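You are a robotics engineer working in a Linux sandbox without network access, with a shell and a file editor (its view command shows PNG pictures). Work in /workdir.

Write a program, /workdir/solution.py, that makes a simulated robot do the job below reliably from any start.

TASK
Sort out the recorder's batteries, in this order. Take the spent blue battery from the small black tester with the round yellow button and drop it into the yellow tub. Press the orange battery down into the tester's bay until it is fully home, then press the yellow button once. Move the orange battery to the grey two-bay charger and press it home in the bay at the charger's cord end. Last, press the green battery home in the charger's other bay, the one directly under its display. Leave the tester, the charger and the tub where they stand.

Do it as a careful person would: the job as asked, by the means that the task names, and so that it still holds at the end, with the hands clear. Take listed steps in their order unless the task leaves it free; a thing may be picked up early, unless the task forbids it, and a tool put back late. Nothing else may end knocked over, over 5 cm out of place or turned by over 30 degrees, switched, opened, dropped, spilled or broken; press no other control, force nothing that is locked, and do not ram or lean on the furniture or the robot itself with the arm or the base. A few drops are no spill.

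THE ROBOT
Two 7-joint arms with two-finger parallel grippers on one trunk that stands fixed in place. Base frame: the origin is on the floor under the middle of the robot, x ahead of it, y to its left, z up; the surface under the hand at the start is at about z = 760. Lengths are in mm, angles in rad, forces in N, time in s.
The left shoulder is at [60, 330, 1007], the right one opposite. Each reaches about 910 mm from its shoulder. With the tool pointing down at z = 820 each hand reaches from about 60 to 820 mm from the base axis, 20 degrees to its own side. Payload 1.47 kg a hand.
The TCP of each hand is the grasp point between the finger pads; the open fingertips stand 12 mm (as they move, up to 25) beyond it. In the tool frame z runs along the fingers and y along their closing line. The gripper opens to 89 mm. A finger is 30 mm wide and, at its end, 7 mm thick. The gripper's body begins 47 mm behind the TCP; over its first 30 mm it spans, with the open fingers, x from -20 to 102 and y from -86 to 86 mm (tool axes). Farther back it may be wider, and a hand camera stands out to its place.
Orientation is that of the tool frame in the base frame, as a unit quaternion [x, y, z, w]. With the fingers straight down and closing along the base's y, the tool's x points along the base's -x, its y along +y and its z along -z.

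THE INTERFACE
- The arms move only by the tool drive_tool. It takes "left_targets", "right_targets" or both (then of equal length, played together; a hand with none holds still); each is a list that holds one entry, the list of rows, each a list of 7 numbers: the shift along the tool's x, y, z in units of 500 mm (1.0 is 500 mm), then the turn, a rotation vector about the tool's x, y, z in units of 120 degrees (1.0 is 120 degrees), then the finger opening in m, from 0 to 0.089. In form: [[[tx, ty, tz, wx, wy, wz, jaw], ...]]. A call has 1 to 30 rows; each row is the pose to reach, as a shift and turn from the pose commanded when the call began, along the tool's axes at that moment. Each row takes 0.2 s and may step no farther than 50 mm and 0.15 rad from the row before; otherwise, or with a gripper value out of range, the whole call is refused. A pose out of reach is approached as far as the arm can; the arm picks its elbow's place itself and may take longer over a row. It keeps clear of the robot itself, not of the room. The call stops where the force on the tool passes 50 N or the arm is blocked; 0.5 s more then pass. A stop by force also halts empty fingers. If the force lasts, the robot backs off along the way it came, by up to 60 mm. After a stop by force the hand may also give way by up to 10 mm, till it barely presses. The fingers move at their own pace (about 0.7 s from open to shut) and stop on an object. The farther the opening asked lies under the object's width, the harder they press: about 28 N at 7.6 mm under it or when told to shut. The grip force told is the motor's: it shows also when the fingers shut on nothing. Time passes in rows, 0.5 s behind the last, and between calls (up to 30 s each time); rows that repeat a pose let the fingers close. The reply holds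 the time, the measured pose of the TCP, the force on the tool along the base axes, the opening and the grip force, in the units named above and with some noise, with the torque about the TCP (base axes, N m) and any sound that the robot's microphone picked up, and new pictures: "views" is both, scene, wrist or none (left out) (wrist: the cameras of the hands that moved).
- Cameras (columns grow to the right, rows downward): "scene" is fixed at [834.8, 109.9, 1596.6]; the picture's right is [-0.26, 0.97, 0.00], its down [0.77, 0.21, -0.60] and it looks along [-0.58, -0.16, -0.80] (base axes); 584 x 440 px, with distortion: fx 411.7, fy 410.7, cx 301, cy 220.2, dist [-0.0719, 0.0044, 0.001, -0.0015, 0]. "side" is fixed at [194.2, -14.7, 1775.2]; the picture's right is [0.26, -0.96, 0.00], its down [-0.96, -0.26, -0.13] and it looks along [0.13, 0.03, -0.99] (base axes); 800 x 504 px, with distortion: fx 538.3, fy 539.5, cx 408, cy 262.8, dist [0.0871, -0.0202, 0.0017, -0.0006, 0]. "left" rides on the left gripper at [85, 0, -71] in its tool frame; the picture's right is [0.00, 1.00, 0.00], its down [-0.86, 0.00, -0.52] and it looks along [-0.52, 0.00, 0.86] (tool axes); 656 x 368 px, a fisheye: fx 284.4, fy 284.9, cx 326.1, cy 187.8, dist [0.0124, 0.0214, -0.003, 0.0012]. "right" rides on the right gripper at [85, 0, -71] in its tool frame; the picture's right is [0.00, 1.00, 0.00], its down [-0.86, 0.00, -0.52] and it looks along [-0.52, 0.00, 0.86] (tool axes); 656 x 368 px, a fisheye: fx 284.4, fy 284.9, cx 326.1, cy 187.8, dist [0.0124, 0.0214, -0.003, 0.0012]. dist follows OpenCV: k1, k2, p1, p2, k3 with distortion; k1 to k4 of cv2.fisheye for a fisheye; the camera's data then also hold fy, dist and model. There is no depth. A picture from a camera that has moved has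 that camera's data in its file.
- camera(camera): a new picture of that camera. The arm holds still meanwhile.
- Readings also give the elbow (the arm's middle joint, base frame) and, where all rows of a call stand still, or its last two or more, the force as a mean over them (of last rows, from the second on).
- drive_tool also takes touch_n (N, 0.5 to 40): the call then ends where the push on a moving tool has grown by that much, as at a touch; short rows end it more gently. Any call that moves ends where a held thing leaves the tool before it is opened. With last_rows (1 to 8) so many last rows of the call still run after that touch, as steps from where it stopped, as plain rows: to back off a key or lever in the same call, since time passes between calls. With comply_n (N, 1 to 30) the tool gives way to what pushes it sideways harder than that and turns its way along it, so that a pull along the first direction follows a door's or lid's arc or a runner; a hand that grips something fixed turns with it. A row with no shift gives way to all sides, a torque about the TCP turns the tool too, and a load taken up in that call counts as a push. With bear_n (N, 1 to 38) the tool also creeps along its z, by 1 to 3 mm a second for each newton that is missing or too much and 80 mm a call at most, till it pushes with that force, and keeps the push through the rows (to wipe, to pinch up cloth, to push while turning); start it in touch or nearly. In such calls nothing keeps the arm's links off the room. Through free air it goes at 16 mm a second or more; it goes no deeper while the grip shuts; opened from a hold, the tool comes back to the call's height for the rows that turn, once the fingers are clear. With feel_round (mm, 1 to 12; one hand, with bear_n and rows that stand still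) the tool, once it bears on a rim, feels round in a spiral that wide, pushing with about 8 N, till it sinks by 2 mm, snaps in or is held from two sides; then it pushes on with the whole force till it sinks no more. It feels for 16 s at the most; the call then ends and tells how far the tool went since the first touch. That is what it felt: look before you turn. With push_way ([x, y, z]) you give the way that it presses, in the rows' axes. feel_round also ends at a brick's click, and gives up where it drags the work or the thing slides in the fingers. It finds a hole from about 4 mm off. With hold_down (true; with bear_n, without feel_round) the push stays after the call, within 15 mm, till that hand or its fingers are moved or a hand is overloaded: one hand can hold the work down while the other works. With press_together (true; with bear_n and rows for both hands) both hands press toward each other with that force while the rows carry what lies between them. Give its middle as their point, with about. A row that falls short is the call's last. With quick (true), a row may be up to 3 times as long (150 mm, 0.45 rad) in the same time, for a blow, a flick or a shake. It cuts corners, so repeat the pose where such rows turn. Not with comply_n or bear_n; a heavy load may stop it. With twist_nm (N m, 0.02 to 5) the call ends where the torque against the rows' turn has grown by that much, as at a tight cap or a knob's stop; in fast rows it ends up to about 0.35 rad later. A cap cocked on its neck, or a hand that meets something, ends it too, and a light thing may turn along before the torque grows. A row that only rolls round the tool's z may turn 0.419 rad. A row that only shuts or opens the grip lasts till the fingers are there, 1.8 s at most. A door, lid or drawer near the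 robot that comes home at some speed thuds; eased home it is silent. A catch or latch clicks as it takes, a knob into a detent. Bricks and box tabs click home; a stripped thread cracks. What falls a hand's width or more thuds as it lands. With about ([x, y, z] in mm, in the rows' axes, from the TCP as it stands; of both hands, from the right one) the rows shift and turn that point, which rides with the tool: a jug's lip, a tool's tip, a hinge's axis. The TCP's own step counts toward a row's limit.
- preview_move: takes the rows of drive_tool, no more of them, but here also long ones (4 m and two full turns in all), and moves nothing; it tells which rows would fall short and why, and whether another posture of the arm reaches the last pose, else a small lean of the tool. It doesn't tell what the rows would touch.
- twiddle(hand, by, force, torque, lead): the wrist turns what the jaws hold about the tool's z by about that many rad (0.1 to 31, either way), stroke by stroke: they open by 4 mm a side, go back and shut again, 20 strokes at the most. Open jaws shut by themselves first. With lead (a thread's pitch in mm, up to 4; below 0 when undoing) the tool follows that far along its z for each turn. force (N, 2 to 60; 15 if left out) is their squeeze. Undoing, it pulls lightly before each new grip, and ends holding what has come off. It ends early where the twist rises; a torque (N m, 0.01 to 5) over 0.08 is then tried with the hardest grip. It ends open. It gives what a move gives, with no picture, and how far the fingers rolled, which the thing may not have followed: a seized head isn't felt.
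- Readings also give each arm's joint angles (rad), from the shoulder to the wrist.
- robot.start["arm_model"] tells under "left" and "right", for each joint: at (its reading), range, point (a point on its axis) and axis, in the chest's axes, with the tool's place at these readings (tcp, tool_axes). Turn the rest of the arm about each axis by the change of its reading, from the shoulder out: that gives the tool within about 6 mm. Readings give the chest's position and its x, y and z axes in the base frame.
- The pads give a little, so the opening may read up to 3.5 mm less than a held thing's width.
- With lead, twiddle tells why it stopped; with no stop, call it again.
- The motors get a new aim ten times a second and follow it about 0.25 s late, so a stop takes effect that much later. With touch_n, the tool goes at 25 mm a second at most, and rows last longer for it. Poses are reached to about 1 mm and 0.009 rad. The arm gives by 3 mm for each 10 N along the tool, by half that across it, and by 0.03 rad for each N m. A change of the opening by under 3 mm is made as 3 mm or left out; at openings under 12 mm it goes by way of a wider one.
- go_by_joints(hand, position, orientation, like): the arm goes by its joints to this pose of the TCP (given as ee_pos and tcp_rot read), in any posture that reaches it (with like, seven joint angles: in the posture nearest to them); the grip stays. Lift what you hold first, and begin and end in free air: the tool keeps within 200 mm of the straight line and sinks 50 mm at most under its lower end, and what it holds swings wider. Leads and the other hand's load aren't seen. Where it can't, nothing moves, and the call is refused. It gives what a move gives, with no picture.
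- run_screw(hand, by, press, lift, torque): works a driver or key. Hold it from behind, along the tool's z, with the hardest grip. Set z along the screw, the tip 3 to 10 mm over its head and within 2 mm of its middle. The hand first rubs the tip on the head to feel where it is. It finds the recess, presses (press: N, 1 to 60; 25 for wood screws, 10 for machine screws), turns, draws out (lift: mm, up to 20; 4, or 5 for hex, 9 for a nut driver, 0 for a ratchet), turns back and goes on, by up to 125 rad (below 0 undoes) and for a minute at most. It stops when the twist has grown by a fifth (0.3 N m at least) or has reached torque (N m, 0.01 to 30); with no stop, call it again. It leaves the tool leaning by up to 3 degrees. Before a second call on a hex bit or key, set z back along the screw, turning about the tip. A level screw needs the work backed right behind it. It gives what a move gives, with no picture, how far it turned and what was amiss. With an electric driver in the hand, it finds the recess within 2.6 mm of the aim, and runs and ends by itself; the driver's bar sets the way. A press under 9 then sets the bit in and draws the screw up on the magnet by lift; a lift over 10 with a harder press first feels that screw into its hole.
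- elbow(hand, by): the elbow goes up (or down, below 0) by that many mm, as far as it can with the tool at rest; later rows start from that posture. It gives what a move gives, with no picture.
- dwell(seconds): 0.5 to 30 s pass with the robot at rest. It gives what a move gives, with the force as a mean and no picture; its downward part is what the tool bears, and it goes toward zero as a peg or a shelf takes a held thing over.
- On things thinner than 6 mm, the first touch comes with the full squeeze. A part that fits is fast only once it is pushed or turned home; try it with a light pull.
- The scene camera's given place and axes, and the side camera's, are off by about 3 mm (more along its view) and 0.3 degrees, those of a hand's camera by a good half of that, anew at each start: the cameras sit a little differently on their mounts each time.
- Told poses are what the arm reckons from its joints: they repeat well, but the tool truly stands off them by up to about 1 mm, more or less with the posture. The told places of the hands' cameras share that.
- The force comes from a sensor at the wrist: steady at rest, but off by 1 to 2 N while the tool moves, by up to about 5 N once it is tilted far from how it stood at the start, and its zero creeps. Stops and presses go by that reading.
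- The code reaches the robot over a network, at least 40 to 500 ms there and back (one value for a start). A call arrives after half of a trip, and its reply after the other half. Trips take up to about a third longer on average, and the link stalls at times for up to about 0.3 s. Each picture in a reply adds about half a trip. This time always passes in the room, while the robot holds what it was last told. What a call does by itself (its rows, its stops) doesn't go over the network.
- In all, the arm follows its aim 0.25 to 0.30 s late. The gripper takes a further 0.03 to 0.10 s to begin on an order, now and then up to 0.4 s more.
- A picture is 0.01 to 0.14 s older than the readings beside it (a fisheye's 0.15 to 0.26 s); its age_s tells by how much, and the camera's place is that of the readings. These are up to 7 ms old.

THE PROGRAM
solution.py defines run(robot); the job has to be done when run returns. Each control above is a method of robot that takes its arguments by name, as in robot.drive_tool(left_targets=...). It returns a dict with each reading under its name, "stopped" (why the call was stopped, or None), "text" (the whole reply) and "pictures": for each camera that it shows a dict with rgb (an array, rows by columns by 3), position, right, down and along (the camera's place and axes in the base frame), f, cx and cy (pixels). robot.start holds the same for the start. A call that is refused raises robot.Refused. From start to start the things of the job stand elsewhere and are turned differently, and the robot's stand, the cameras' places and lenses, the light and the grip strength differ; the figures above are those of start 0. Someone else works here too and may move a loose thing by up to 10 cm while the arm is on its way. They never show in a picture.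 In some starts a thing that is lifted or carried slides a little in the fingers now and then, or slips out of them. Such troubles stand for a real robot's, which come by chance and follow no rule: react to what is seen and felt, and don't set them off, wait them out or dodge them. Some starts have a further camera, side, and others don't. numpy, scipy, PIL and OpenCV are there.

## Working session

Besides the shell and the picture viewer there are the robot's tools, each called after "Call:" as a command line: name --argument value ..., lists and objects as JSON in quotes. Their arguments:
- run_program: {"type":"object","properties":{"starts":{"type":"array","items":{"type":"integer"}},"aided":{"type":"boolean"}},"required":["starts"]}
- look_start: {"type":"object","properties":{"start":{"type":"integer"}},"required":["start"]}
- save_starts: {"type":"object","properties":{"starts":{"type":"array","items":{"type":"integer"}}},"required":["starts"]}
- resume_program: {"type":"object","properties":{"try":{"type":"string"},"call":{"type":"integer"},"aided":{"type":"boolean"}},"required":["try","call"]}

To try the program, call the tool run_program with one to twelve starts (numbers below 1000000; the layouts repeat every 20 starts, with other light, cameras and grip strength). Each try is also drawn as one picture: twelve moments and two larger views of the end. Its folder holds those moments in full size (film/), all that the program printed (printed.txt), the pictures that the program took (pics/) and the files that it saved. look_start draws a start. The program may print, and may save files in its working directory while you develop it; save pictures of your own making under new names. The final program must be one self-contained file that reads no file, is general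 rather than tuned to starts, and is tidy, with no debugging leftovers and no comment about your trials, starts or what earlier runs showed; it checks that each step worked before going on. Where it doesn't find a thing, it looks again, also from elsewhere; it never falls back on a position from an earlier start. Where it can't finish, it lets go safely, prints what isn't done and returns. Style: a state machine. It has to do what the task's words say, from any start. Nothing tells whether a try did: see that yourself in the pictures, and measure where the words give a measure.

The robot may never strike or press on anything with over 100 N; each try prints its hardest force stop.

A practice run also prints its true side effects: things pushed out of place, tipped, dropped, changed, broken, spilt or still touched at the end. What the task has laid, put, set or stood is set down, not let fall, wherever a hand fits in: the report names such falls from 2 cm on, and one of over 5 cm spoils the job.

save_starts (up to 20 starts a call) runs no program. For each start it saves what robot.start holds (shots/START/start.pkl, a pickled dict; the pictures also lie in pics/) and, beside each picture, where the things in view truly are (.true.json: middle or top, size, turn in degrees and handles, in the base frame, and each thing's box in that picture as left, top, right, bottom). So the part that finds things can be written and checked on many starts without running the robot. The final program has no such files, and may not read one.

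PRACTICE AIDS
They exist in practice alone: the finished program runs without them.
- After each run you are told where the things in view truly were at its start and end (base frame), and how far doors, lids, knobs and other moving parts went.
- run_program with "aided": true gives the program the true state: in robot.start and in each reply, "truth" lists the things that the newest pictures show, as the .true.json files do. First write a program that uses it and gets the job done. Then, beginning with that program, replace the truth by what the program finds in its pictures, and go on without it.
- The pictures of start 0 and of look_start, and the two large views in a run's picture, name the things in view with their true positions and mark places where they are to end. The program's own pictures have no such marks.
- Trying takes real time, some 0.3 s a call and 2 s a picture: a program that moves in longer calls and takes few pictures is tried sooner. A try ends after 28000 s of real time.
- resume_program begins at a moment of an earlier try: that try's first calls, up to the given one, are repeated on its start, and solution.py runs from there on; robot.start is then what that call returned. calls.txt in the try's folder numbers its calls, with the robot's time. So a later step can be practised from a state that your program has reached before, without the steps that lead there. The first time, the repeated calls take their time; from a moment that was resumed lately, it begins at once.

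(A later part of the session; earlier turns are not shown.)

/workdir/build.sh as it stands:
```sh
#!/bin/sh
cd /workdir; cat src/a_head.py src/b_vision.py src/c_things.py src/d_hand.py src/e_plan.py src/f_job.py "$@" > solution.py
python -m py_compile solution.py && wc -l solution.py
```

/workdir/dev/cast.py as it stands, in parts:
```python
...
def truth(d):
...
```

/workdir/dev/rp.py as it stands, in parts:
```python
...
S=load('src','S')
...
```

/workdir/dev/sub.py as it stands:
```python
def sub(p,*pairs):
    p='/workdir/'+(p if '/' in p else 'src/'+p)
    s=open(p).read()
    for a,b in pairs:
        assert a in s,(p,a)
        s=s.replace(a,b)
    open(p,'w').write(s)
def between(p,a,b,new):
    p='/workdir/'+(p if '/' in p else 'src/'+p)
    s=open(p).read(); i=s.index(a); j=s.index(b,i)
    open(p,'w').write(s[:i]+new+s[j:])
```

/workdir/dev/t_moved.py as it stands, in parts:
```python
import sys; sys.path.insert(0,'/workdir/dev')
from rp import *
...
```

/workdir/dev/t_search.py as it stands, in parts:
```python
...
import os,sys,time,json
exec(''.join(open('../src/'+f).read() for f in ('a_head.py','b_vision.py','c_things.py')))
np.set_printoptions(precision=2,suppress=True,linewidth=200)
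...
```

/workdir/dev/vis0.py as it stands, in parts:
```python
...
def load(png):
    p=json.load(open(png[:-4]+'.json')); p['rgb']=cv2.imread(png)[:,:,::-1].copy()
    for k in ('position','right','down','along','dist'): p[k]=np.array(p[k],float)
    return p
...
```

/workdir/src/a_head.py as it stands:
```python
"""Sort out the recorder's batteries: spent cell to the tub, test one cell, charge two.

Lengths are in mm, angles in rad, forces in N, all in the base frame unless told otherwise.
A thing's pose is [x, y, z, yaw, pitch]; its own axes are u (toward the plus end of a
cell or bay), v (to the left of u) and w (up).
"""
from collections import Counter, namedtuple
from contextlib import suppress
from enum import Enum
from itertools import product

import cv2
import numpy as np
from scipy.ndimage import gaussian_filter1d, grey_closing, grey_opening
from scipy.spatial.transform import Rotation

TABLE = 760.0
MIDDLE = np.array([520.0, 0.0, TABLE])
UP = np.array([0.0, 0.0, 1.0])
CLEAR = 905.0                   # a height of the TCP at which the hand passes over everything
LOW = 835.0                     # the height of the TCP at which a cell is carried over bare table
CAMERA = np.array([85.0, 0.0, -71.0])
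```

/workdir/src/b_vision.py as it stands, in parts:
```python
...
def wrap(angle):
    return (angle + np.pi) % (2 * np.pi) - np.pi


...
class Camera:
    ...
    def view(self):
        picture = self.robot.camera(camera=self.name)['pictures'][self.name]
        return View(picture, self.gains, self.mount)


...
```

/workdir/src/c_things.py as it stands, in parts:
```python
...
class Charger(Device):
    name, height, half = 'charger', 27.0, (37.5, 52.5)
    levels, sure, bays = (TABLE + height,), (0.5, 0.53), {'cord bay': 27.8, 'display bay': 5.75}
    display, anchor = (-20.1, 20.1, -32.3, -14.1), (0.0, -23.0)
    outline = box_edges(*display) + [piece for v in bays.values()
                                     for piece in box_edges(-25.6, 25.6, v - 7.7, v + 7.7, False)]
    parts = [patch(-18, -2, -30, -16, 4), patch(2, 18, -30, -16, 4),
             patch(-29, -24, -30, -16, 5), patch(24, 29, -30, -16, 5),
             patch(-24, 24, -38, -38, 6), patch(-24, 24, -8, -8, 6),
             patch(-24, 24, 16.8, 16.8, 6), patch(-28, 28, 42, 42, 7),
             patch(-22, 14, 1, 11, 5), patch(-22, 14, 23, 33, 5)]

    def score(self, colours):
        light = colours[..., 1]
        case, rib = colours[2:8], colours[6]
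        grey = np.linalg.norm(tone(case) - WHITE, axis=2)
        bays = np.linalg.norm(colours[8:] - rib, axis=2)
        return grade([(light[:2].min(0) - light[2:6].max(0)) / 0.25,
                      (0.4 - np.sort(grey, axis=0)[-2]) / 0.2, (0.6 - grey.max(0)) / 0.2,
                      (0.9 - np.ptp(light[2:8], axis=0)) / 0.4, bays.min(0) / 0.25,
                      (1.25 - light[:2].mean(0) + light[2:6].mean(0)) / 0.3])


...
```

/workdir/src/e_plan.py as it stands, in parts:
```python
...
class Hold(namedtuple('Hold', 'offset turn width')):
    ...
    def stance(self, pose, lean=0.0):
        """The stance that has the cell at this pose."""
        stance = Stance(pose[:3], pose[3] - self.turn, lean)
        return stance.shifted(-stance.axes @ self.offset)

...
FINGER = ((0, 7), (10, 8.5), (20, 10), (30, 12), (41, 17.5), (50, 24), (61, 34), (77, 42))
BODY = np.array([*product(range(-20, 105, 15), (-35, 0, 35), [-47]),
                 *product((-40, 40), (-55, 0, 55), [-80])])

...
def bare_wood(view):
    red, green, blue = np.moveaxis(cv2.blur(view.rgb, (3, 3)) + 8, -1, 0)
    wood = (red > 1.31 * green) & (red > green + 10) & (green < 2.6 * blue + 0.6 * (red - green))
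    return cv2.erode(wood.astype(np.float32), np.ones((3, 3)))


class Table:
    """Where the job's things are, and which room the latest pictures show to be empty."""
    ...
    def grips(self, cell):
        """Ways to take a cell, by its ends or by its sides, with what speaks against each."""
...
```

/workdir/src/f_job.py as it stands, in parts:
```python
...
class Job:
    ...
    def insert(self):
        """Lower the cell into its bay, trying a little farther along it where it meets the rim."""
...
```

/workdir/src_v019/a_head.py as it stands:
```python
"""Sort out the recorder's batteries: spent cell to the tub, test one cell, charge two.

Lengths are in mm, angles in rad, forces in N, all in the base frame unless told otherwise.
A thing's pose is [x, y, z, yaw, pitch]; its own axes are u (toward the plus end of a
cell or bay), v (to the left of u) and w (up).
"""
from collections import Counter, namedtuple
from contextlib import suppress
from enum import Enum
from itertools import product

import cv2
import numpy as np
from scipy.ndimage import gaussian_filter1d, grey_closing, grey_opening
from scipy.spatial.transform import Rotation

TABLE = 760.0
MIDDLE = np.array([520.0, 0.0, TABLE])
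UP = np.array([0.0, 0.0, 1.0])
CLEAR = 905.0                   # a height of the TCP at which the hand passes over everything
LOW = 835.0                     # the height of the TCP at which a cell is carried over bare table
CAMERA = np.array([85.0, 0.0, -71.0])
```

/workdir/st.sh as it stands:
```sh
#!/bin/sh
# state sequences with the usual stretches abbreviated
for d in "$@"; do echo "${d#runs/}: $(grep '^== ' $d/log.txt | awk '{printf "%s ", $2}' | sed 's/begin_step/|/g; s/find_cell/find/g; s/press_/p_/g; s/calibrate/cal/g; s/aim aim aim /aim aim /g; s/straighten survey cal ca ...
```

```bash
cd /workdir && python - <<'E'
import sys; sys.path.insert(0,'/workdir/dev')
from sub import *
sub('c_things.py',("(TABLE + height,), (0.5, 0.53),","(TABLE + height,), (0.5, 0.63),"))
sub('e_plan.py',("""BODY = np.array([*product(range(-20, 105, 15), (-35, 0, 35), [-47]),
""","""BODY = np.array([*product(range(-20, 111, 10), range(-38, 39, 19), [-47]),
"""))
E
cat > /tmp/a.py <<'E'
import sys; sys.path.insert(0,'/workdir/dev')
from cast import *
class R: pass
R.start=pickle.load(open('/workdir/shots/85/start.pkl','rb'))
P=truth('/workdir/shots/85')
pics=sorted(glob.glob('/workdir/runs/040_start85/pics/*.png'))
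print([p.split('/')[-1] for p in pics])
T=S.Table(); T.poses={k:v for k,v in P.items() if k is not S.BLUE}
idx=[i for i,p in enumerate(pics) if 'scene' in p][2]
for p in pics[idx-1:idx+4]:
    v=view(p[:-4]); T.clearings.append((v,S.bare_wood(v))); print(p)
    if 'scene' in p or p==pics[idx-1]: continue
    for g in sorted(T.grips(S.ORANGE),key=lambda g:g.cost)[:40:3]: print('  ',round(g.cost,1),round(np.degrees(S.wrap(g.stance.heading))),g.stance.lean,g.hold.offset,g.opening)
E
python /tmp/a.py; OMP_NUM_THREADS=1 timeout 550 python dev/t_moved.py
```

```text
['000_left.png', '000_right.png', '000_scene.png', '000_side.png', '007_right.png', '011_right.png', '015_right.png', '020_right.png', '025_right.png', '030_right.png', '036_right.png', '044_left.png', '049_left.png', '054_left.png', '060_left.png', '066_right.png', '067_scene.png', '068_side.png', '071_right.png', '082_right.png', '092_right.png', '095_right.png', '096_scene.png', '097_side.png', '101_right.png', '109_right.png', '117_right.png', '129_right.png', '138_right.png', '152_right.png', '153_scene.png', '154_side.png', '157_right.png', '166_right.png', '183_right.png', '194_left.png', '195_scene.png', '196_side.png', '199_left.png', '208_left.png', '219_left.png', '228_left.png']
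/workdir/runs/040_start85/pics/095_right.png
/workdir/runs/040_start85/pics/096_scene.png
/workdir/runs/040_start85/pics/097_side.png
   0.2 27 0 [ 0.   0.  20.9] 32
   3.2 27 0 [-10.    0.   20.9] 32
   5.2 27 0 [-10.    0.   20.9] 22
   6.5 -63 0 [-6.   0.  20.8] 62
   7.0 117 0.2 [-6.   0.  20.8] 62
   8.0 117 0.4 [-6.   0.  20.8] 62
   8.4 117 0.2 [ 6.   0.  20.8] 57
   9.0 117 0.2 [-6.   0.  20.8] 57
   9.5 -63 0 [-11.    0.   20.8] 57
   10.0 117 0.4 [-6.   0.  20.8] 57
   11.0 -63 -0.2 [ 0.   0.  20.8] 62
   12.5 -63 -0.2 [ 6.   0.  20.8] 62
   13.1 117 0.6 [-11.    0.   20.8] 57
   14.4 -63 -0.2 [-11.   0.  21.] 62
/workdir/runs/040_start85/pics/101_right.png
   0.0 27 0 [ 0.   0.  20.9] 32
   3.0 27 0 [-10.    0.   20.9] 32
   5.0 27 0 [-10.    0.   20.9] 22
   6.5 -63 0 [-6.   0.  20.8] 62
   7.0 117 0.2 [-6.   0.  20.8] 62
   8.0 117 0 [ 6.   0.  20.8] 57
   8.4 117 0.2 [ 6.   0.  20.8] 57
   9.0 117 0.2 [-6.   0.  20.8] 57
   9.5 -63 0 [-11.    0.   20.8] 57
   10.0 117 0.4 [-6.   0.  20.8] 57
   10.8 -63 -0.2 [ 0.   0.  20.8] 62
   12.5 -63 -0.2 [-6.   0.  20.8] 62
   13.1 117 0.6 [-11.    0.   20.8] 57
   14.2 -63 -0.2 [11.   0.  20.8] 62
/workdir/runs/040_start85/pics/109_right.png
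   0.0 27 0 [ 0.   0.  20.9] 32
   3.0 27 0 [-10.    0.   20.9] 32
   5.0 27 0 [-10.    0.   20.9] 22
   6.4 117 0.2 [ 6.   0.  20.8] 62
   7.0 117 0.2 [-6.   0.  20.8] 62
   8.0 117 0 [ 6.   0.  20.8] 57
   8.3 -63 0 [-6.   0.  20.8] 57
   9.0 117 0.2 [-6.   0.  20.8] 57
   9.5 117 0.4 [-11.    0.   20.8] 62
   10.0 117 0.4 [-6.   0.  20.8] 57
   10.8 -63 -0.2 [ 0.   0.  20.8] 62
   12.5 -63 -0.2 [-6.   0.  20.8] 62
   13.1 117 0.6 [-11.    0.   20.8] 57
   14.2 -63 -0.2 [11.   0.  20.8] 62
3 8 21 infeasible 0 >80 3 indirect 17
8 14 37 infeasible 0 >80 0 indirect 19
14 20 31 infeasible 0 >80 0 indirect 12
20 30 50 infeasible 0 >80 0 indirect 15
30 45 59 infeasible 0 >80 0 indirect 4
45 999 602 infeasible 0 >80 0 indirect 0
[]
```

```bash
cd /workdir && ./build.sh dev/debug.py dev/crowd.py
```

```text
1503 solution.py
```

Call:
run_program --starts '[73,76,77,78,86,87]'

```text
start 73: the program ran to its end; ended at 432 s after 211 calls; force stops 0; side effects: none; picture: runs/041_start73/film.png
truly, at the start (base frame, mm): alkaline battery middle [469.0, -190.0, 779.0], turned 90.0 degrees; used battery tub middle [232.0, -146.0, 803.0], turned 76.0 degrees; rechargeable battery middle [349.0, -170.0, 767.0], turned 133.0 degrees; tester bay top [469.0, -190.0, 771.0], turned 90.0 degrees; test key middle [499.0, -169.0, 781.0], slid to -0.0 (shut 0.0, open 1.0); rear charger bay top [387.0, -52.0, 777.0], turned 94.0 degrees; rechargeable battery middle [467.0, 64.0, 767.0], turned -123.0 degrees; front charger bay top [409.0, -50.0, 777.0], turned 94.0 degrees; card backup drive plug middle [237.0, 108.0, 828.0], turned 90.0 degrees; battery charger plug middle [237.0, 12.0, 828.0], turned 90.0 degrees; headphones middle [321.0, -350.0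, 800.0], turned 90.0 degrees; copy key middle [454.0, 148.0, 792.0], slid to -0.0 (shut 0.0, open 1.0); card backup drive middle [430.0, 150.0, 776.0], turned 85.0 degrees; battery charger middle [415.0, -50.0, 773.0], turned 94.0 degrees; card backup drive cord middle [300.0, 132.0, 768.0]; battery charger cord middle [294.0, -19.0, 768.0]
truly, at the end (base frame, mm): alkaline battery middle [259.0, -154.0, 771.0], turned 131.0 degrees; used battery tub middle [261.0, -153.0, 803.0], turned 75.0 degrees; rechargeable battery middle [387.0, -51.0, 785.0], turned 94.0 degrees; tester bay top [466.0, -188.0, 771.0], turned 89.0 degrees; test key middle [496.0, -168.0, 781.0], slid to -0.0 (shut 0.0, open 1.0); rear charger bay top [387.0, -51.0, 777.0], turned 94.0 degrees; rechargeable battery middle [409.0, -49.0, 785.0], turned 94.0 degrees; front charger bay top [409.0, -50.0, 777.0], turned 94.0 degrees; headphones middle [321.0, -350.0, 800.0], turned 90.0 degrees; card backup drive plug middle [237.0, 108.0, 828.0], turned 90.0 degrees; copy key middle [454.0, 148.0, 792.0], slid to -0.0 (shut 0.0, open 1.0); card backup drive middle [430.0, 150.0, 776.0], turned 85.0 degrees; card backup drive cord middle [300.0, 132.0, 768.0]; battery tester middle [487.0, -188.0, 770.0], turned 89.0 degrees; headphone cable middle [329.0, -569.0, 762.0]; battery tray middle [580.0, 250.0, 767.0], turned 90.0 degrees
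truly, parts that move: test key slides from 0 (shut) to 1 (open) mm: -0 at the start, -0 to 0.9 on the way, -0 at the end; copy key slides from 0 (shut) to 1 (open) mm: -0 at the start, -0 to -0 on the way, -0 at the end; power switch slides from 0 (shut) to 9 (open) mm: 0 at the start, 0 to 0 on the way, 0 at the end
The job is done.

start 76: the program ran to its end; ended at 463 s after 234 calls; force stops 0; side effects: dead cell tub was pushed out of place; picture: runs/041_start76/film.png
truly, at the start (base frame, mm): alkaline battery middle [569.0, -140.0, 779.0], turned 90.0 degrees; used battery tub middle [339.0, -127.0, 803.0], turned -88.0 degrees; rechargeable battery middle [494.0, -155.0, 767.0], turned 4.0 degrees; tester bay top [569.0, -140.0, 771.0], turned 90.0 degrees; test key middle [599.0, -119.0, 781.0], slid to -0.0 (shut 0.0, open 1.0); rear charger bay top [487.0, -2.0, 777.0], turned 94.0 degrees; rechargeable battery middle [685.0, 178.0, 767.0], turned -48.0 degrees; front charger bay top [509.0, 0.0, 777.0], turned 94.0 degrees; battery charger plug middle [337.0, 62.0, 828.0], turned 90.0 degrees; card backup drive plug middle [337.0, 158.0, 828.0], turned 90.0 degrees; battery charger cord middle [394.0, 31.0, 768.0]; headphones middle [421.0, -300.0, 800.0], turned 90.0 degrees; card backup drive cord middle [400.0, 182.0, 768.0]; battery charger middle [515.0, 0.0, 773.0], turned 94.0 degrees; copy key middle [554.0, 198.0, 792.0], slid to -0.0 (shut 0.0, open 1.0); card backup drive middle [530.0, 200.0, 776.0], turned 85.0 degrees
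truly, at the end (base frame, mm): alkaline battery middle [406.0, -159.0, 771.0], turned 131.0 degrees; used battery tub middle [408.0, -159.0, 803.0], turned -91.0 degrees; rechargeable battery middle [487.0, -2.0, 785.0], turned 95.0 degrees; tester bay top [569.0, -140.0, 771.0], turned 92.0 degrees; test key middle [599.0, -118.0, 781.0], slid to -0.0 (shut 0.0, open 1.0); rear charger bay top [488.0, -3.0, 777.0], turned 94.0 degrees; rechargeable battery middle [509.0, 0.0, 785.0], turned 94.0 degrees; front charger bay top [509.0, -1.0, 777.0], turned 94.0 degrees; headphones middle [421.0, -300.0, 800.0], turned 90.0 degrees; card backup drive plug middle [337.0, 158.0, 828.0], turned 90.0 degrees; card backup drive cord middle [400.0, 182.0, 768.0]; headphone cable middle [429.0, -520.0, 762.0]; battery charger plug middle [337.0, 62.0, 828.0], turned 90.0 degrees; card backup drive middle [530.0, 200.0, 776.0], turned 85.0 degrees; copy key middle [554.0, 198.0, 792.0], slid to -0.0 (shut 0.0, open 1.0); headphone plug middle [546.0, -590.0, 764.0], turned 90.0 degrees
truly, parts that move: test key slides from 0 (shut) to 1 (open) mm: -0 at the start, -0 to 0.9 on the way, -0 at the end; copy key slides from 0 (shut) to 1 (open) mm: -0 at the start, -0 to -0 on the way, -0 at the end; desk stand clutch turns from 0 (shut) to 120 (open) degrees: 0 at the start, 0 to 0 on the way, 0 at the end
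The job is done.

start 77: the program ran to its end; ended at 415 s after 226 calls; force stops 0; side effects: dead cell tub was pushed out of place; picture: runs/041_start77/film.png
truly, at the start (base frame, mm): alkaline battery middle [519.0, -140.0, 779.0], turned 90.0 degrees; used battery tub middle [316.0, -135.0, 803.0], turned 155.0 degrees; rechargeable battery middle [441.0, -94.0, 767.0], turned -47.0 degrees; tester bay top [519.0, -140.0, 771.0], turned 90.0 degrees; test key middle [549.0, -119.0, 781.0], slid to -0.0 (shut 0.0, open 1.0); rear charger bay top [437.0, -2.0, 777.0], turned 94.0 degrees; rechargeable battery middle [565.0, 47.0, 767.0], turned -12.0 degrees; front charger bay top [459.0, 0.0, 777.0], turned 94.0 degrees; battery charger plug middle [287.0, 62.0, 828.0], turned 90.0 degrees; card backup drive plug middle [287.0, 158.0, 828.0], turned 90.0 degrees; battery charger cord middle [344.0, 31.0, 768.0]; card backup drive cord middle [350.0, 182.0, 768.0]; battery charger middle [465.0, 0.0, 773.0], turned 94.0 degrees; copy key middle [504.0, 198.0, 792.0], slid to -0.0 (shut 0.0, open 1.0); card backup drive middle [480.0, 200.0, 776.0], turned 85.0 degrees; headphones middle [371.0, -300.0, 800.0], turned 90.0 degrees
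truly, at the end (base frame, mm): alkaline battery middle [353.0, -56.0, 771.0], turned 130.0 degrees; used battery tub middle [354.0, -56.0, 803.0], turned 154.0 degrees; rechargeable battery middle [437.0, -3.0, 785.0], turned 94.0 degrees; tester bay top [518.0, -137.0, 771.0], turned 90.0 degrees; test key middle [548.0, -116.0, 781.0], slid to -0.0 (shut 0.0, open 1.0); rear charger bay top [438.0, -3.0, 777.0], turned 94.0 degrees; rechargeable battery middle [460.0, -1.0, 785.0], turned 94.0 degrees; front charger bay top [460.0, -2.0, 777.0], turned 94.0 degrees; headphones middle [371.0, -300.0, 800.0], turned 90.0 degrees; card backup drive plug middle [287.0, 158.0, 828.0], turned 90.0 degrees; card backup drive cord middle [350.0, 182.0, 768.0]; headphone cable middle [379.0, -520.0, 762.0]; copy key middle [504.0, 198.0, 792.0], slid to -0.0 (shut 0.0, open 1.0); card backup drive middle [480.0, 200.0, 776.0], turned 85.0 degrees; battery charger plug middle [287.0, 62.0, 828.0], turned 90.0 degrees; headphone plug middle [496.0, -590.0, 764.0], turned 90.0 degrees
truly, parts that move: test key slides from 0 (shut) to 1 (open) mm: -0 at the start, -0 to 1.2 on the way, -0 at the end; copy key slides from 0 (shut) to 1 (open) mm: -0 at the start, -0 to -0 on the way, -0 at the end
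The job is done.

start 78: the program ran to its end; ended at 431 s after 202 calls; force stops 0; side effects: none; picture: runs/041_start78/film.png
truly, at the start (base frame, mm): alkaline battery middle [469.0, -90.0, 779.0], turned 90.0 degrees; used battery tub middle [276.0, -86.0, 803.0], turned 155.0 degrees; rechargeable battery middle [397.0, -92.0, 767.0], turned -55.0 degrees; tester bay top [469.0, -90.0, 771.0], turned 90.0 degrees; test key middle [499.0, -69.0, 781.0], slid to -0.0 (shut 0.0, open 1.0); rear charger bay top [387.0, 48.0, 777.0], turned 94.0 degrees; rechargeable battery middle [590.0, 230.0, 767.0], turned -74.0 degrees; front charger bay top [409.0, 50.0, 777.0], turned 94.0 degrees; copy key middle [454.0, 248.0, 792.0], slid to -0.0 (shut 0.0, open 1.0); card backup drive middle [430.0, 250.0, 776.0], turned 85.0 degrees; card backup drive plug middle [237.0, 208.0, 828.0], turned 90.0 degrees; battery charger plug middle [237.0, 112.0, 828.0], turned 90.0 degrees; battery charger middle [415.0, 50.0, 773.0], turned 94.0 degrees; card backup drive cord middle [300.0, 232.0, 768.0]; memory card middle [549.0, 167.0, 761.0], turned 102.0 degrees; memory card middle [544.0, 228.0, 761.0], turned 81.0 degrees
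truly, at the end (base frame, mm): alkaline battery middle [315.0, -92.0, 771.0], turned 129.0 degrees; used battery tub middle [315.0, -89.0, 803.0], turned 153.0 degrees; rechargeable battery middle [387.0, 47.0, 785.0], turned 93.0 degrees; tester bay top [470.0, -90.0, 771.0], turned 90.0 degrees; test key middle [500.0, -69.0, 781.0], slid to -0.0 (shut 0.0, open 1.0); rear charger bay top [387.0, 48.0, 777.0], turned 94.0 degrees; rechargeable battery middle [408.0, 49.0, 785.0], turned 94.0 degrees; front charger bay top [409.0, 49.0, 777.0], turned 94.0 degrees; headphones middle [321.0, -250.0, 800.0], turned 90.0 degrees; card backup drive plug middle [237.0, 208.0, 828.0], turned 90.0 degrees; copy key middle [454.0, 248.0, 792.0], slid to -0.0 (shut 0.0, open 1.0); card backup drive middle [430.0, 250.0, 776.0], turned 85.0 degrees; card backup drive cord middle [300.0, 232.0, 768.0]; headphone cable middle [329.0, -469.0, 762.0]; battery charger plug middle [237.0, 112.0, 828.0], turned 90.0 degrees; headphone plug middle [446.0, -540.0, 764.0], turned 90.0 degrees
truly, parts that move: test key slides from 0 (shut) to 1 (open) mm: -0 at the start, -0 to 0.8 on the way, -0 at the end; copy key slides from 0 (shut) to 1 (open) mm: -0 at the start, -0 to -0 on the way, -0 at the end; desk stand clutch turns from 0 (shut) to 120 (open) degrees: 0 at the start, 0 to 0 on the way, 0 at the end; desk stand column slides from 0 (shut) to 65 (open) mm: -0 at the start, -0 to -0 on the way, -0 at the end
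The job is done.

start 86: the program ran to its end; ended at 449 s after 215 calls; force stops 0; side effects: dead cell tub was pushed out of place; picture: runs/041_start86/film.png
truly, at the start (base frame, mm): alkaline battery middle [519.0, -190.0, 779.0], turned 90.0 degrees; used battery tub middle [300.0, -127.0, 803.0], turned -77.0 degrees; rechargeable battery middle [394.0, -212.0, 767.0], turned 1.0 degrees; tester bay top [519.0, -190.0, 771.0], turned 90.0 degrees; test key middle [549.0, -169.0, 781.0], slid to -0.0 (shut 0.0, open 1.0); rear charger bay top [437.0, -52.0, 777.0], turned 94.0 degrees; rechargeable battery middle [486.0, 61.0, 767.0], turned -97.0 degrees; front charger bay top [459.0, -50.0, 777.0], turned 94.0 degrees; headphones middle [371.0, -350.0, 800.0], turned 90.0 degrees; battery charger plug middle [287.0, 12.0, 828.0], turned 90.0 degrees; card backup drive plug middle [287.0, 108.0, 828.0], turned 90.0 degrees; battery charger cord middle [344.0, -19.0, 768.0]; copy key middle [504.0, 148.0, 792.0], slid to -0.0 (shut 0.0, open 1.0); card backup drive cord middle [350.0, 132.0, 768.0]; battery charger middle [465.0, -50.0, 773.0], turned 94.0 degrees; card backup drive middle [480.0, 150.0, 776.0], turned 85.0 degrees
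truly, at the end (base frame, mm): alkaline battery middle [380.0, -137.0, 771.0], turned 106.0 degrees; used battery tub middle [378.0, -137.0, 803.0], turned -76.0 degrees; rechargeable battery middle [437.0, -50.0, 785.0], turned 94.0 degrees; tester bay top [519.0, -189.0, 771.0], turned 90.0 degrees; test key middle [549.0, -168.0, 781.0], slid to -0.0 (shut 0.0, open 1.0); rear charger bay top [438.0, -51.0, 777.0], turned 94.0 degrees; rechargeable battery middle [460.0, -50.0, 785.0], turned 94.0 degrees; front charger bay top [460.0, -49.0, 777.0], turned 94.0 degrees; headphones middle [371.0, -350.0, 800.0], turned 90.0 degrees; card backup drive plug middle [287.0, 108.0, 828.0], turned 90.0 degrees; card backup drive cord middle [350.0, 132.0, 768.0]; headphone cable middle [379.0, -570.0, 762.0]; copy key middle [504.0, 148.0, 792.0], slid to -0.0 (shut 0.0, open 1.0); card backup drive middle [480.0, 150.0, 776.0], turned 85.0 degrees; battery tester middle [540.0, -189.0, 770.0], turned 90.0 degrees; battery charger plug middle [287.0, 12.0, 828.0], turned 90.0 degrees
truly, parts that move: test key slides from 0 (shut) to 1 (open) mm: -0 at the start, -0 to 1.2 on the way, -0 at the end; copy key slides from 0 (shut) to 1 (open) mm: -0 at the start, -0 to -0 on the way, -0 at the end; power switch slides from 0 (shut) to 9 (open) mm: 0 at the start, 0 to 0 on the way, 0 at the end
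The job is done.

start 87: the program ran to its end; ended at 426 s after 204 calls; force stops 0; side effects: none; picture: runs/041_start87/film.png
truly, at the start (base frame, mm): alkaline battery middle [569.0, -90.0, 779.0], turned 90.0 degrees; used battery tub middle [372.0, -52.0, 803.0], turned 110.0 degrees; rechargeable battery middle [462.0, -57.0, 767.0], turned 89.0 degrees; tester bay top [569.0, -90.0, 771.0], turned 90.0 degrees; test key middle [599.0, -69.0, 781.0], slid to -0.0 (shut 0.0, open 1.0); rear charger bay top [487.0, 48.0, 777.0], turned 94.0 degrees; rechargeable battery middle [701.0, 217.0, 767.0], turned 33.0 degrees; front charger bay top [509.0, 50.0, 777.0], turned 94.0 degrees; card backup drive plug middle [337.0, 208.0, 828.0], turned 90.0 degrees; battery charger plug middle [337.0, 112.0, 828.0], turned 90.0 degrees; headphones middle [421.0, -250.0, 800.0], turned 90.0 degrees; card backup drive cord middle [400.0, 232.0, 768.0]; battery charger cord middle [394.0, 81.0, 768.0]; copy key middle [554.0, 248.0, 792.0], slid to -0.0 (shut 0.0, open 1.0); battery tester middle [590.0, -90.0, 770.0], turned 90.0 degrees; card backup drive middle [530.0, 250.0, 776.0], turned 85.0 degrees
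truly, at the end (base frame, mm): alkaline battery middle [398.0, -86.0, 771.0], turned 129.0 degrees; used battery tub middle [395.0, -79.0, 803.0], turned 110.0 degrees; rechargeable battery middle [487.0, 46.0, 785.0], turned 94.0 degrees; tester bay top [567.0, -88.0, 771.0], turned 90.0 degrees; test key middle [597.0, -67.0, 781.0], slid to -0.0 (shut 0.0, open 1.0); rear charger bay top [488.0, 46.0, 777.0], turned 94.0 degrees; rechargeable battery middle [510.0, 48.0, 785.0], turned 94.0 degrees; front charger bay top [510.0, 48.0, 777.0], turned 94.0 degrees; card backup drive plug middle [337.0, 208.0, 828.0], turned 90.0 degrees; headphones middle [421.0, -250.0, 800.0], turned 90.0 degrees; card backup drive cord middle [400.0, 232.0, 768.0]; battery charger plug middle [337.0, 112.0, 828.0], turned 90.0 degrees; headphone cable middle [429.0, -469.0, 762.0]; card backup drive middle [530.0, 250.0, 776.0], turned 85.0 degrees; copy key middle [554.0, 248.0, 792.0], slid to -0.0 (shut 0.0, open 1.0); battery charger cord middle [395.0, 81.0, 768.0]
truly, parts that move: test key slides from 0 (shut) to 1 (open) mm: -0 at the start, -0 to 0.9 on the way, -0 at the end; copy key slides from 0 (shut) to 1 (open) mm: -0 at the start, -0 to -0 on the way, -0 at the end; desk stand clutch turns from 0 (shut) to 120 (open) degrees: 0 at the start, 0 to 0 on the way, 0 at the end; desk stand column slides from 0 (shut) to 65 (open) mm: -0 at the start, -0 to -0 on the way, -0 at the end
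The job is done.
```

```bash
cd /workdir && ./st.sh runs/041_*; for d in runs/041_*; do echo $d $(grep CROWD $d/log.txt); grep 'LOWWAY 2.5' $d/log.txt | tr '\n' ' '; echo; done
```

```text
041_start73: S| find aim aim grasp drop drop check_tub |I|K|I|I|F  0.31 0.21  clicks 1 ins 4 
041_start76: S| find aim aim grasp drop drop check_tub | find aim aim grasp set_asideI|K|I|I|F  0.28 0.24  clicks 1 ins 4 
041_start77: S|T| find aim aim grasp set_asideI|K|I|I|F  0.38 0.26  clicks 1 ins 5 
041_start78: S|T|I|K|I|I|F  0.28 0.40  clicks 1 ins 3 
041_start86: S|T|I|K|I|I|F  0.45 0.21  clicks 1 ins 3 
041_start87: S| find aim aim grasp drop drop check_tub |I|K|I|I|F  0.49 0.36  clicks 1 ins 3 
runs/041_start73 CROWD tub [ 262. -153.2] wanted [ 267.4 -158.7] gap 9 u 65 v 52 orange [ 349.6 -169.3]
   LOWWAY 2.5 orang 0000000    LOWWAY 2.5 orang 00000000000    LOWWAY 2.5 green 0000000000000000000 
runs/041_start76 CROWD tub [ 408.7 -158.6] wanted [ 411. -162.7] gap 9 u -84 v -2 orange [ 494.9 -155.3]
   LOWWAY 2.5 orang 000000000    LOWWAY 2.5 orang 0000    LOWWAY 2.5 orang 000000000000    LOWWAY 2.5 green 0000000000000000000 
runs/041_start77 CROWD tub [354.2 -54.8] wanted [358.1 -60.6] gap 13 u -81 v -36 orange [440.6 -93.2]
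   LOWWAY 2.5 orang 0000000000000000    LOWWAY 2.5 orang 00000    LOWWAY 2.5 orang 00000000000    LOWWAY 2.5 green 00000000000000 
runs/041_start78 CROWD tub [315.4 -89.7] wanted [320.1 -95.1] gap 9 u -41 v -64 orange [396.6 -91.9]
   LOWWAY 2.5 orang 0000000000001010000    LOWWAY 2.5 orang 000000000000    LOWWAY 2.5 green 00000000000000000000000000 
runs/041_start86 CROWD tub [ 377.8 -137.5] wanted [ 381.4 -141.6] gap 13 u -10 v 70 orange [ 392.8 -211.6]
   LOWWAY 2.5 orang 000000000000    LOWWAY 2.5 orang 00000000221    LOWWAY 2.5 green 20000000000000000000001 
runs/041_start87 CROWD tub [395.4 -78.3] wanted [399. -81.8] gap 6 u -26 v 64 orange [462.7 -56.2]
   LOWWAY 2.5 orang 000000    LOWWAY 2.5 orang 00000000000    LOWWAY 2.5 green 0000000000000000000 
```

```bash
cd /workdir && cat build.sh && ./build.sh dev/debug.py dev/faults.py && wc -l solution.py src/*.py && cat dev/faults.py && ls runs | tail -5
```

```text
#!/bin/sh
cd /workdir; cat src/a_head.py src/b_vision.py src/c_things.py src/d_hand.py src/e_plan.py src/f_job.py "$@" > solution.py
python -m py_compile solution.py && wc -l solution.py
1516 solution.py
  1516 solution.py
    22 src/a_head.py
   301 src/b_vision.py
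   199 src/c_things.py
   241 src/d_hand.py
   173 src/e_plan.py
   438 src/f_job.py
  2890 total


# ---- development only: injected slips, no side camera
_run0 = run
_F = {}
def run(robot):
    rng = np.random.default_rng(int(abs(robot.start['pictures']['scene']['position'][0]) * 1000) + 1)
    _F.update(rng=rng, left=3)
    if rng.random() < 0.5:
        robot.start['pictures'].pop('side', None); L('FAULT no side camera')
    _run0(robot)
_follow = Hand.follow
def _ff(self, path):
    rng = _F['rng']
    if self.hold and _F['left'] and len(path) >= 2 and rng.random() < (0.45 if len(path) > 5 else 0.12):
        _F['left'] -= 1
        k = rng.integers(1, len(path) + 1)
        part = path[max(0, k - 5):k]
        if k > 5: _follow(self, path[:k - 5])
        hold, self.hold, self.jaw = self.hold, None, self.width + 8
        self.drive(part)
        L(f'FAULT slip at {self.position}')
        self.grip(hold.squeeze)
        self.hold = hold
        self.wait(0.5)
        path = path[k:]
        if not path: return
    _follow(self, path)
Hand.follow = _ff

_ins = Job.insert
def _fi(self):
    hand, rng = self.hand, _F['rng']
    if _F['left'] and rng.random() < 0.3:
        _F['left'] -= 1
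        seat = self.seat(self.step)
        off = axes_of(seat) @ np.r_[rng.choice([-1, 1]) * rng.uniform(2, 9), rng.uniform(-1, 1) * rng.choice([1, 12]), 0]
        st = hand.hold.stance(seat).backed(10).shifted(off)
        if hand.reaches(st):
            self.carry(st); hand.feel(st.backed(-3), 3, 8)
            L('FAULT rim release', off)
            self.table.poses[self.step.cell] = seat
            hand.release(hand.width + 6); hand.rise(CLEAR)
            return State.FIND_CELL
    return _ins(self)
Job.insert = _fi
041_start76
041_start77
041_start78
041_start86
041_start87
```

```bash
cd /workdir && cat src/a_head.py src/b_vision.py
```

```text
"""Sort out the recorder's batteries: spent cell to the tub, test one cell, charge two.

Lengths are in mm, angles in rad, forces in N, all in the base frame unless told otherwise.
A thing's pose is [x, y, z, yaw, pitch]; its own axes are u (toward the plus end of a
cell or bay), v (to the left of u) and w (up).
"""
from collections import Counter, namedtuple
from contextlib import suppress
from enum import Enum
from itertools import product

import cv2
import numpy as np
from scipy.ndimage import gaussian_filter1d, grey_closing, grey_opening
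from scipy.spatial.transform import Rotation

TABLE = 760.0
MIDDLE = np.array([520.0, 0.0, TABLE])
UP = np.array([0.0, 0.0, 1.0])
CLEAR = 905.0                   # a height of the TCP at which the hand passes over everything
LOW = 835.0                     # the height of the TCP at which a cell is carried over bare table
CAMERA = np.array([85.0, 0.0, -71.0])


# ---------------------------------------------------------------- geometry

def wrap(angle):
    return (angle + np.pi) % (2 * np.pi) - np.pi


def unit(vector):
    return vector / np.linalg.norm(vector, axis=-1, keepdims=True)


def axes_of(pose):
    return Rotation.from_euler('ZY', [pose[3], -pose[4]]).as_matrix()


def placed(pose, local):
    return pose[:3] + np.asarray(local, float) @ axes_of(pose).T


def patch(u0, u1, v0, v1, pitch=3.0):
    """Points that cover a rectangle of a thing's top face."""
    us = np.linspace(u0, u1, int((u1 - u0) / pitch) + 1)
    vs = np.linspace(v0, v1, int((v1 - v0) / pitch) + 1)
    return np.array([(u, v, 0.0) for u in us for v in vs])


# ---------------------------------------------------------------- pictures

WHITE = np.array([0.1, 0.2])    # the tone of grey and white things in a balanced picture


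def tone(colour):
    """Red against green and yellow against blue, of a logarithmic colour."""
    red, green, blue = np.moveaxis(colour, -1, 0)
    return np.stack([red - green, (red + green) / 2 - blue], -1)


def white_balance(rgb):
    """The gains that undo a colour cast. Over a wooden table, the coolest tones are greys."""
    colours = cv2.blur(np.asarray(rgb, np.float32), (6, 6))[3::6, 3::6].reshape(-1, 3)
    tones = tone(np.log(colours[(colours[:, 1] > 20) & (colours.max(1) < 240)] + 8))
    warmth = tones.sum(1)
    red, yellow = WHITE - np.median(tones[warmth <= np.percentile(warmth, 10)], axis=0)
    return np.exp([red, 0, red / 2 - yellow], dtype=np.float32)


class Camera:
    """A camera with its white balance and, once known, its error on its mount: shift, turn."""

    def __init__(self, robot, name):
        picture = robot.start['pictures'][name]
        self.robot, self.name = robot, name
        self.gains, self.mount = white_balance(picture['rgb']), None
        self.first_view = View(picture, self.gains)

    def view(self):
        picture = self.robot.camera(camera=self.name)['pictures'][self.name]
        return View(picture, self.gains, self.mount)


class View:
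    """A picture and the place from which it was taken."""

    def __init__(self, picture, gains, mount=None):
        self.rgb = (np.asarray(picture['rgb'], np.float32) + 8) * gains - 8
        mount = np.zeros(6) if mount is None else mount
        axes = Rotation.from_matrix([picture['right'], picture['down'], picture['along']])
        self.position = picture['position'] + mount[:3] @ axes.as_matrix()
        self.axes = (Rotation.from_rotvec(-mount[3:]) * axes).as_matrix()
        self.focal = np.array([picture['f'], picture.get('fy', picture['f'])])
        self.centre = np.array([picture['cx'], picture['cy']])
        self.dist = np.r_[picture.get('dist', []), np.zeros(5)]
        self.fisheye = picture.get('model') == 'fisheye'

    def project(self, points):
        x, y, z = np.moveaxis((points - self.position) @ self.axes.T, -1, 0)
        k, radius = self.dist, np.maximum(np.hypot(x, y), 1e-9)
        angle = np.arctan2(radius, z)
        if self.fisheye:
            a2 = angle ** 2
            scale = angle * (1 + a2 * (k[0] + a2 * (k[1] + a2 * (k[2] + a2 * k[3])))) / radius
            x, y = x * scale, y * scale
        else:
            x, y = x / np.maximum(z, 1.0), y / np.maximum(z, 1.0)
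            r2 = x * x + y * y
            scale = 1 + r2 * (k[0] + r2 * (k[1] + r2 * k[4]))
            x, y = (x * scale + 2 * k[2] * x * y + k[3] * (r2 + 2 * x * x),
                    y * scale + 2 * k[3] * x * y + k[2] * (r2 + 2 * y * y))
        pixels = np.stack([x, y], -1) * self.focal + self.centre
        pixels[angle > (1.1 if self.fisheye else 0.85)] = -100.0
        return pixels

    def sample(self, points, image=None):
        """The colours at these points; NaN where they lie outside the picture."""
        image = self.rgb if image is None else image
        pixels = self.project(points).astype(np.float32).reshape(-1, points.shape[-2], 2)
        values = cv2.remap(image, pixels, None, cv2.INTER_LINEAR,
                           borderMode=cv2.BORDER_CONSTANT, borderValue=(np.nan,) * 4)
        return values.reshape(points.shape[:-1] + image.shape[2:])

    def grain(self, point):
        """The width of a pixel at this point."""
        return np.linalg.norm(point - self.position) / self.focal[0]


# ---------------------------------------------------------------- fitting outlines

Edges = namedtuple('Edges', 'middle along across')


def box_edges(u0, u1, v0, v1, bright=True, w=0.0):
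    """Short pieces of a rectangle's outline; `across` points from bright to dark."""
    sign, pieces = (1.0 if bright else -1.0), []
    for low, high, sides, axis in ((u0, u1, (v0, v1), 0), (v0, v1, (u0, u1), 1)):
        count = max(1, round((high - low - 4) / 8))
        half = (high - low - 4) / count / 2
        for side, outward in zip(sides, (-1.0, 1.0)):
            for at in low + 2 + half * (2 * np.arange(count) + 1):
                piece = np.zeros((3, 3))
                piece[0, [axis, 1 - axis, 2]] = at, side, w
                piece[1, axis], piece[2, 1 - axis] = half, outward * sign
                pieces.append(piece)
    return pieces


def disc_edges(u, v, radius, w, count):
    """Short pieces of a bright disc's outline."""
    angles = np.arange(count) * 2 * np.pi / count
    return [np.array([(u + radius * c, v + radius * s, w), (-1.5 * s, 1.5 * c, 0), (c, s, 0)])
            for c, s in zip(np.cos(angles), np.sin(angles))]


def profiles(view, edges, offsets):
    """The mean colour of each edge piece when it is shifted across by these offsets."""
    spread = np.linspace(-1, 1, 9)[None, :, None, None] * edges.along[:, None, None]
    shift = offsets[None, None, :, None] * edges.across[:, None, None]
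    return view.sample(edges.middle[:, None, None] + spread + shift).mean(1)


def slopes(view, edges, offsets, streak=0.0):
    """How fast the colour changes across each edge piece, leaving out bright streaks."""
    step = offsets[1] - offsets[0]
    colours = profiles(view, edges, offsets)
    colours = np.minimum(colours, grey_opening(colours, (1, int(streak / step) | 1, 1)))
    blur = 0.7 * view.grain(edges.middle[0]) / step
    return gaussian_filter1d(colours, blur, axis=1, order=1, mode='nearest') / step


def peaks(response, offsets, least):
    """Where each row peaks, and whether that peak is strong and lies inside the row."""
    whole = np.isfinite(response).all(1)
    response = np.nan_to_num(response)
    rows, best = np.arange(len(response)), response.argmax(1)
    inner = np.clip(best, 1, len(offsets) - 2)
    left, top, right = (response[rows, inner + k] for k in (-1, 0, 1))
    shift = 0.5 * (left - right) / np.minimum(left - 2 * top + right, -1e-9)
    good = whole & (best == inner) & (top > least)
    return offsets[inner] + np.where(good, shift, 0.0) * (offsets[1] - offsets[0]), good


Fit = namedtuple('Fit', 'pose support')


def fit(thing, views, pose, spread, reaches):
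    """Fit a thing's outline to its edges in the views, starting from `pose`.

    `spread` tells how far the pose may stray: along u, v and w, in yaw and in pitch.
    `support` is the share of the outline that is seen where it belongs, in the poorest view;
    the edges along u count as much as those across it, however few these are.
    """
    prior, nudge = pose, np.array([0.01, 0.01, 0.01, 1e-4, 1e-4])
    stiffness = np.diag(np.array(spread, float) ** -2)
    stiffness[:3, :3] = axes_of(pose) @ stiffness[:3, :3] @ axes_of(pose).T
    for reach in reaches:
        marks, goods = [], []
        for view in views:
            edges = thing.edges(pose, view)
            shift, good = thing.measure(view, edges, max(reach, 2 * view.grain(pose[:3])))
            seen = edges.middle + shift[:, None] * edges.across
            way = view.project(seen + edges.along) - view.project(seen - edges.along) + 1e-9
            local = (edges.middle - pose[:3]) @ axes_of(pose)
            marks.append((view, local, view.project(seen), unit(way[:, ::-1] * [1, -1])))
            goods.append(good)
        good = np.concatenate(goods)

        def misfit(trial):
            return np.concatenate([((view.project(placed(trial, local)) - pixels) * normals).sum(1)
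                                   for view, local, pixels, normals in marks])

        for tolerance in (3.0, 1.5, 0.8, 0.5, 0.5):
            error = misfit(pose)
            change = np.stack([misfit(pose + step) - error for step in np.diag(nudge)], 1) / nudge
            weight = good / (1 + (error / tolerance) ** 2) ** 2 / 0.3 ** 2
            pose = pose - np.linalg.solve(change.T @ (weight[:, None] * change) + stiffness,
                                          change.T @ (weight * error) + stiffness @ (pose - prior))
    close = (good & (np.abs(misfit(pose)) < 0.9)).reshape(len(views), -1)
    lengthwise = np.abs(edges.across @ axes_of(pose)[:, 0]) < 0.7
    support = (close[:, lengthwise].mean(1) + close[:, ~lengthwise].mean(1)) / 2
    return Fit(pose, support.min())


def mount_from(views, points, z):
    """A camera's error on its mount, from where one point at height z seemed in its views.

    Also gives the largest disagreement that is left between the views.
    """
    rows = []
    for view, point in zip(views, points):
        lever = np.cross(view.axes @ (point - view.position), np.eye(3)).T
        rows.append(np.hstack([-view.axes.T, view.axes.T @ lever, np.eye(3, 2)]))
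    rows, seemed = np.vstack(rows), (np.array(points) - z * UP).ravel()
    stiffness = np.diag(np.r_[[0.5 / 1.7] * 3, [0.5 / 0.003] * 3, 0, 0] ** 2)
    unknowns = np.linalg.solve(rows.T @ rows + stiffness, rows.T @ seemed)
    return unknowns[:6], np.abs(rows @ unknowns - seemed).max()


# ---------------------------------------------------------------- searching pictures

class Sighting(namedtuple('Sighting', 'pose score support')):
    @property
    def merit(self):
        return min(self.score, 0.8) / 0.8 * self.support


def second_least(values):
    return np.sort(values, axis=0)[1]


def grade(margins):
    """One score for several margins, each of which is 1 when it is plainly met."""
    margins = np.nan_to_num(np.array(margins), nan=-1.0)
    return np.minimum(margins.min(0), 1.0) + 0.1 * np.minimum(margins, 4.0).mean(0)


def pale_spots(plan):
    """Where a plan shows a small, pale, nearly white patch."""
    pale = np.nan_to_num(plan[..., 2], nan=3.0)
    spot = cv2.GaussianBlur(pale, (0, 0), 2) - cv2.GaussianBlur(pale, (0, 0), 14)
    return ((spot > 0.22) & (spot > 0.6 * cv2.dilate(spot, np.ones((7, 7))))
            & (np.linalg.norm(tone(plan) - WHITE, axis=2) < 0.65))


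def search(thing, view, z, centre, half):
    """The likeliest poses of a thing at height z, within a square round `centre`."""
    step, half = 1.5, half + 70
    span = np.arange(-half, half + step, step)
    corner = np.asarray(centre[:2]) - half
    xs, ys = np.meshgrid(centre[0] + span, centre[1] + span, indexing='ij')
    image = thing.plain(view, np.r_[centre[:2], z])
    plan = np.log(view.sample(np.stack([xs, ys, np.full_like(xs, z)], -1), image) + 8)
    steep = np.hypot(xs - view.position[0], ys - view.position[1]) < 1.2 * (view.position[2] - z)
    seeds = corner + 2 * step * np.argwhere((thing.seeds(plan) & steep)[::2, ::2])[:30000]
    if not len(seeds):
        return []
    points = np.vstack(thing.parts)[:, :2] - thing.anchor
    share = np.repeat(np.eye(len(thing.parts), dtype=np.float32),
                      [len(part) for part in thing.parts], 1)
    share /= share.sum(1, keepdims=True)

    def turned(offsets, yaw):
        return offsets @ np.array([[np.cos(yaw), np.sin(yaw)], [-np.sin(yaw), np.cos(yaw)]])

    def best_yaw(anchors, yaws):
        scores = []
        for yaw in yaws:
            at = (anchors - corner + turned(points, yaw)[:, None]) / step
            colours = cv2.remap(plan, at[..., ::-1].astype(np.float32), None, cv2.INTER_LINEAR,
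                                borderMode=cv2.BORDER_REPLICATE)
            scores.append(thing.score(np.tensordot(share, colours, 1)))
        return np.max(scores, 0), yaws[np.argmax(scores, 0)]

    scores, yaws = best_yaw(seeds, np.radians(np.arange(0, thing.symmetry, 10)))
    near, found = np.mgrid[-2:2.1:1, -2:2.1:1].reshape(2, -1).T, []
    while len(found) < 6 and scores.max() > 0.1:
        top = scores.argmax()
        fine, fine_yaws = best_yaw(seeds[top] + near, yaws[top] + np.radians(np.arange(-8, 9, 2)))
        k = fine.argmax()
        middle = seeds[top] + near[k] - turned(np.array(thing.anchor), fine_yaws[k])
        found.append(np.r_[middle, z, wrap(fine_yaws[k]), 0.0])
        scores[np.linalg.norm(seeds - seeds[top], axis=1) < 15] = -1.0
    return found


def likeness(thing, view, pose):
    """How well the picture's colours agree with a thing at this pose; from 1 on, fully."""
    seeming, image = pose - thing.parallax(pose, view), thing.plain(view, pose[:3])
    colours = [np.log(view.sample(placed(seeming, part)[None], image)[0] + 8).mean(0)
               for part in thing.parts]
    return thing.score(np.array(colours)[:, None])[0]


def sightings(thing, view, centre, half, guesses=()):
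    """The searched and the guessed poses with their outlines fitted, the best first."""
    searched = [pose + thing.parallax(pose, view)
                for z in thing.levels for pose in search(thing, view, z, centre, half)]
    found = []
    for pose in [*guesses, *searched]:
        fitted = fit(thing, [view], pose, thing.spread, (4, 2.5, 1.5))
        found.append(Sighting(fitted.pose, likeness(thing, view, fitted.pose), fitted.support))
    return sorted(found, key=lambda seen: -seen.merit)
```

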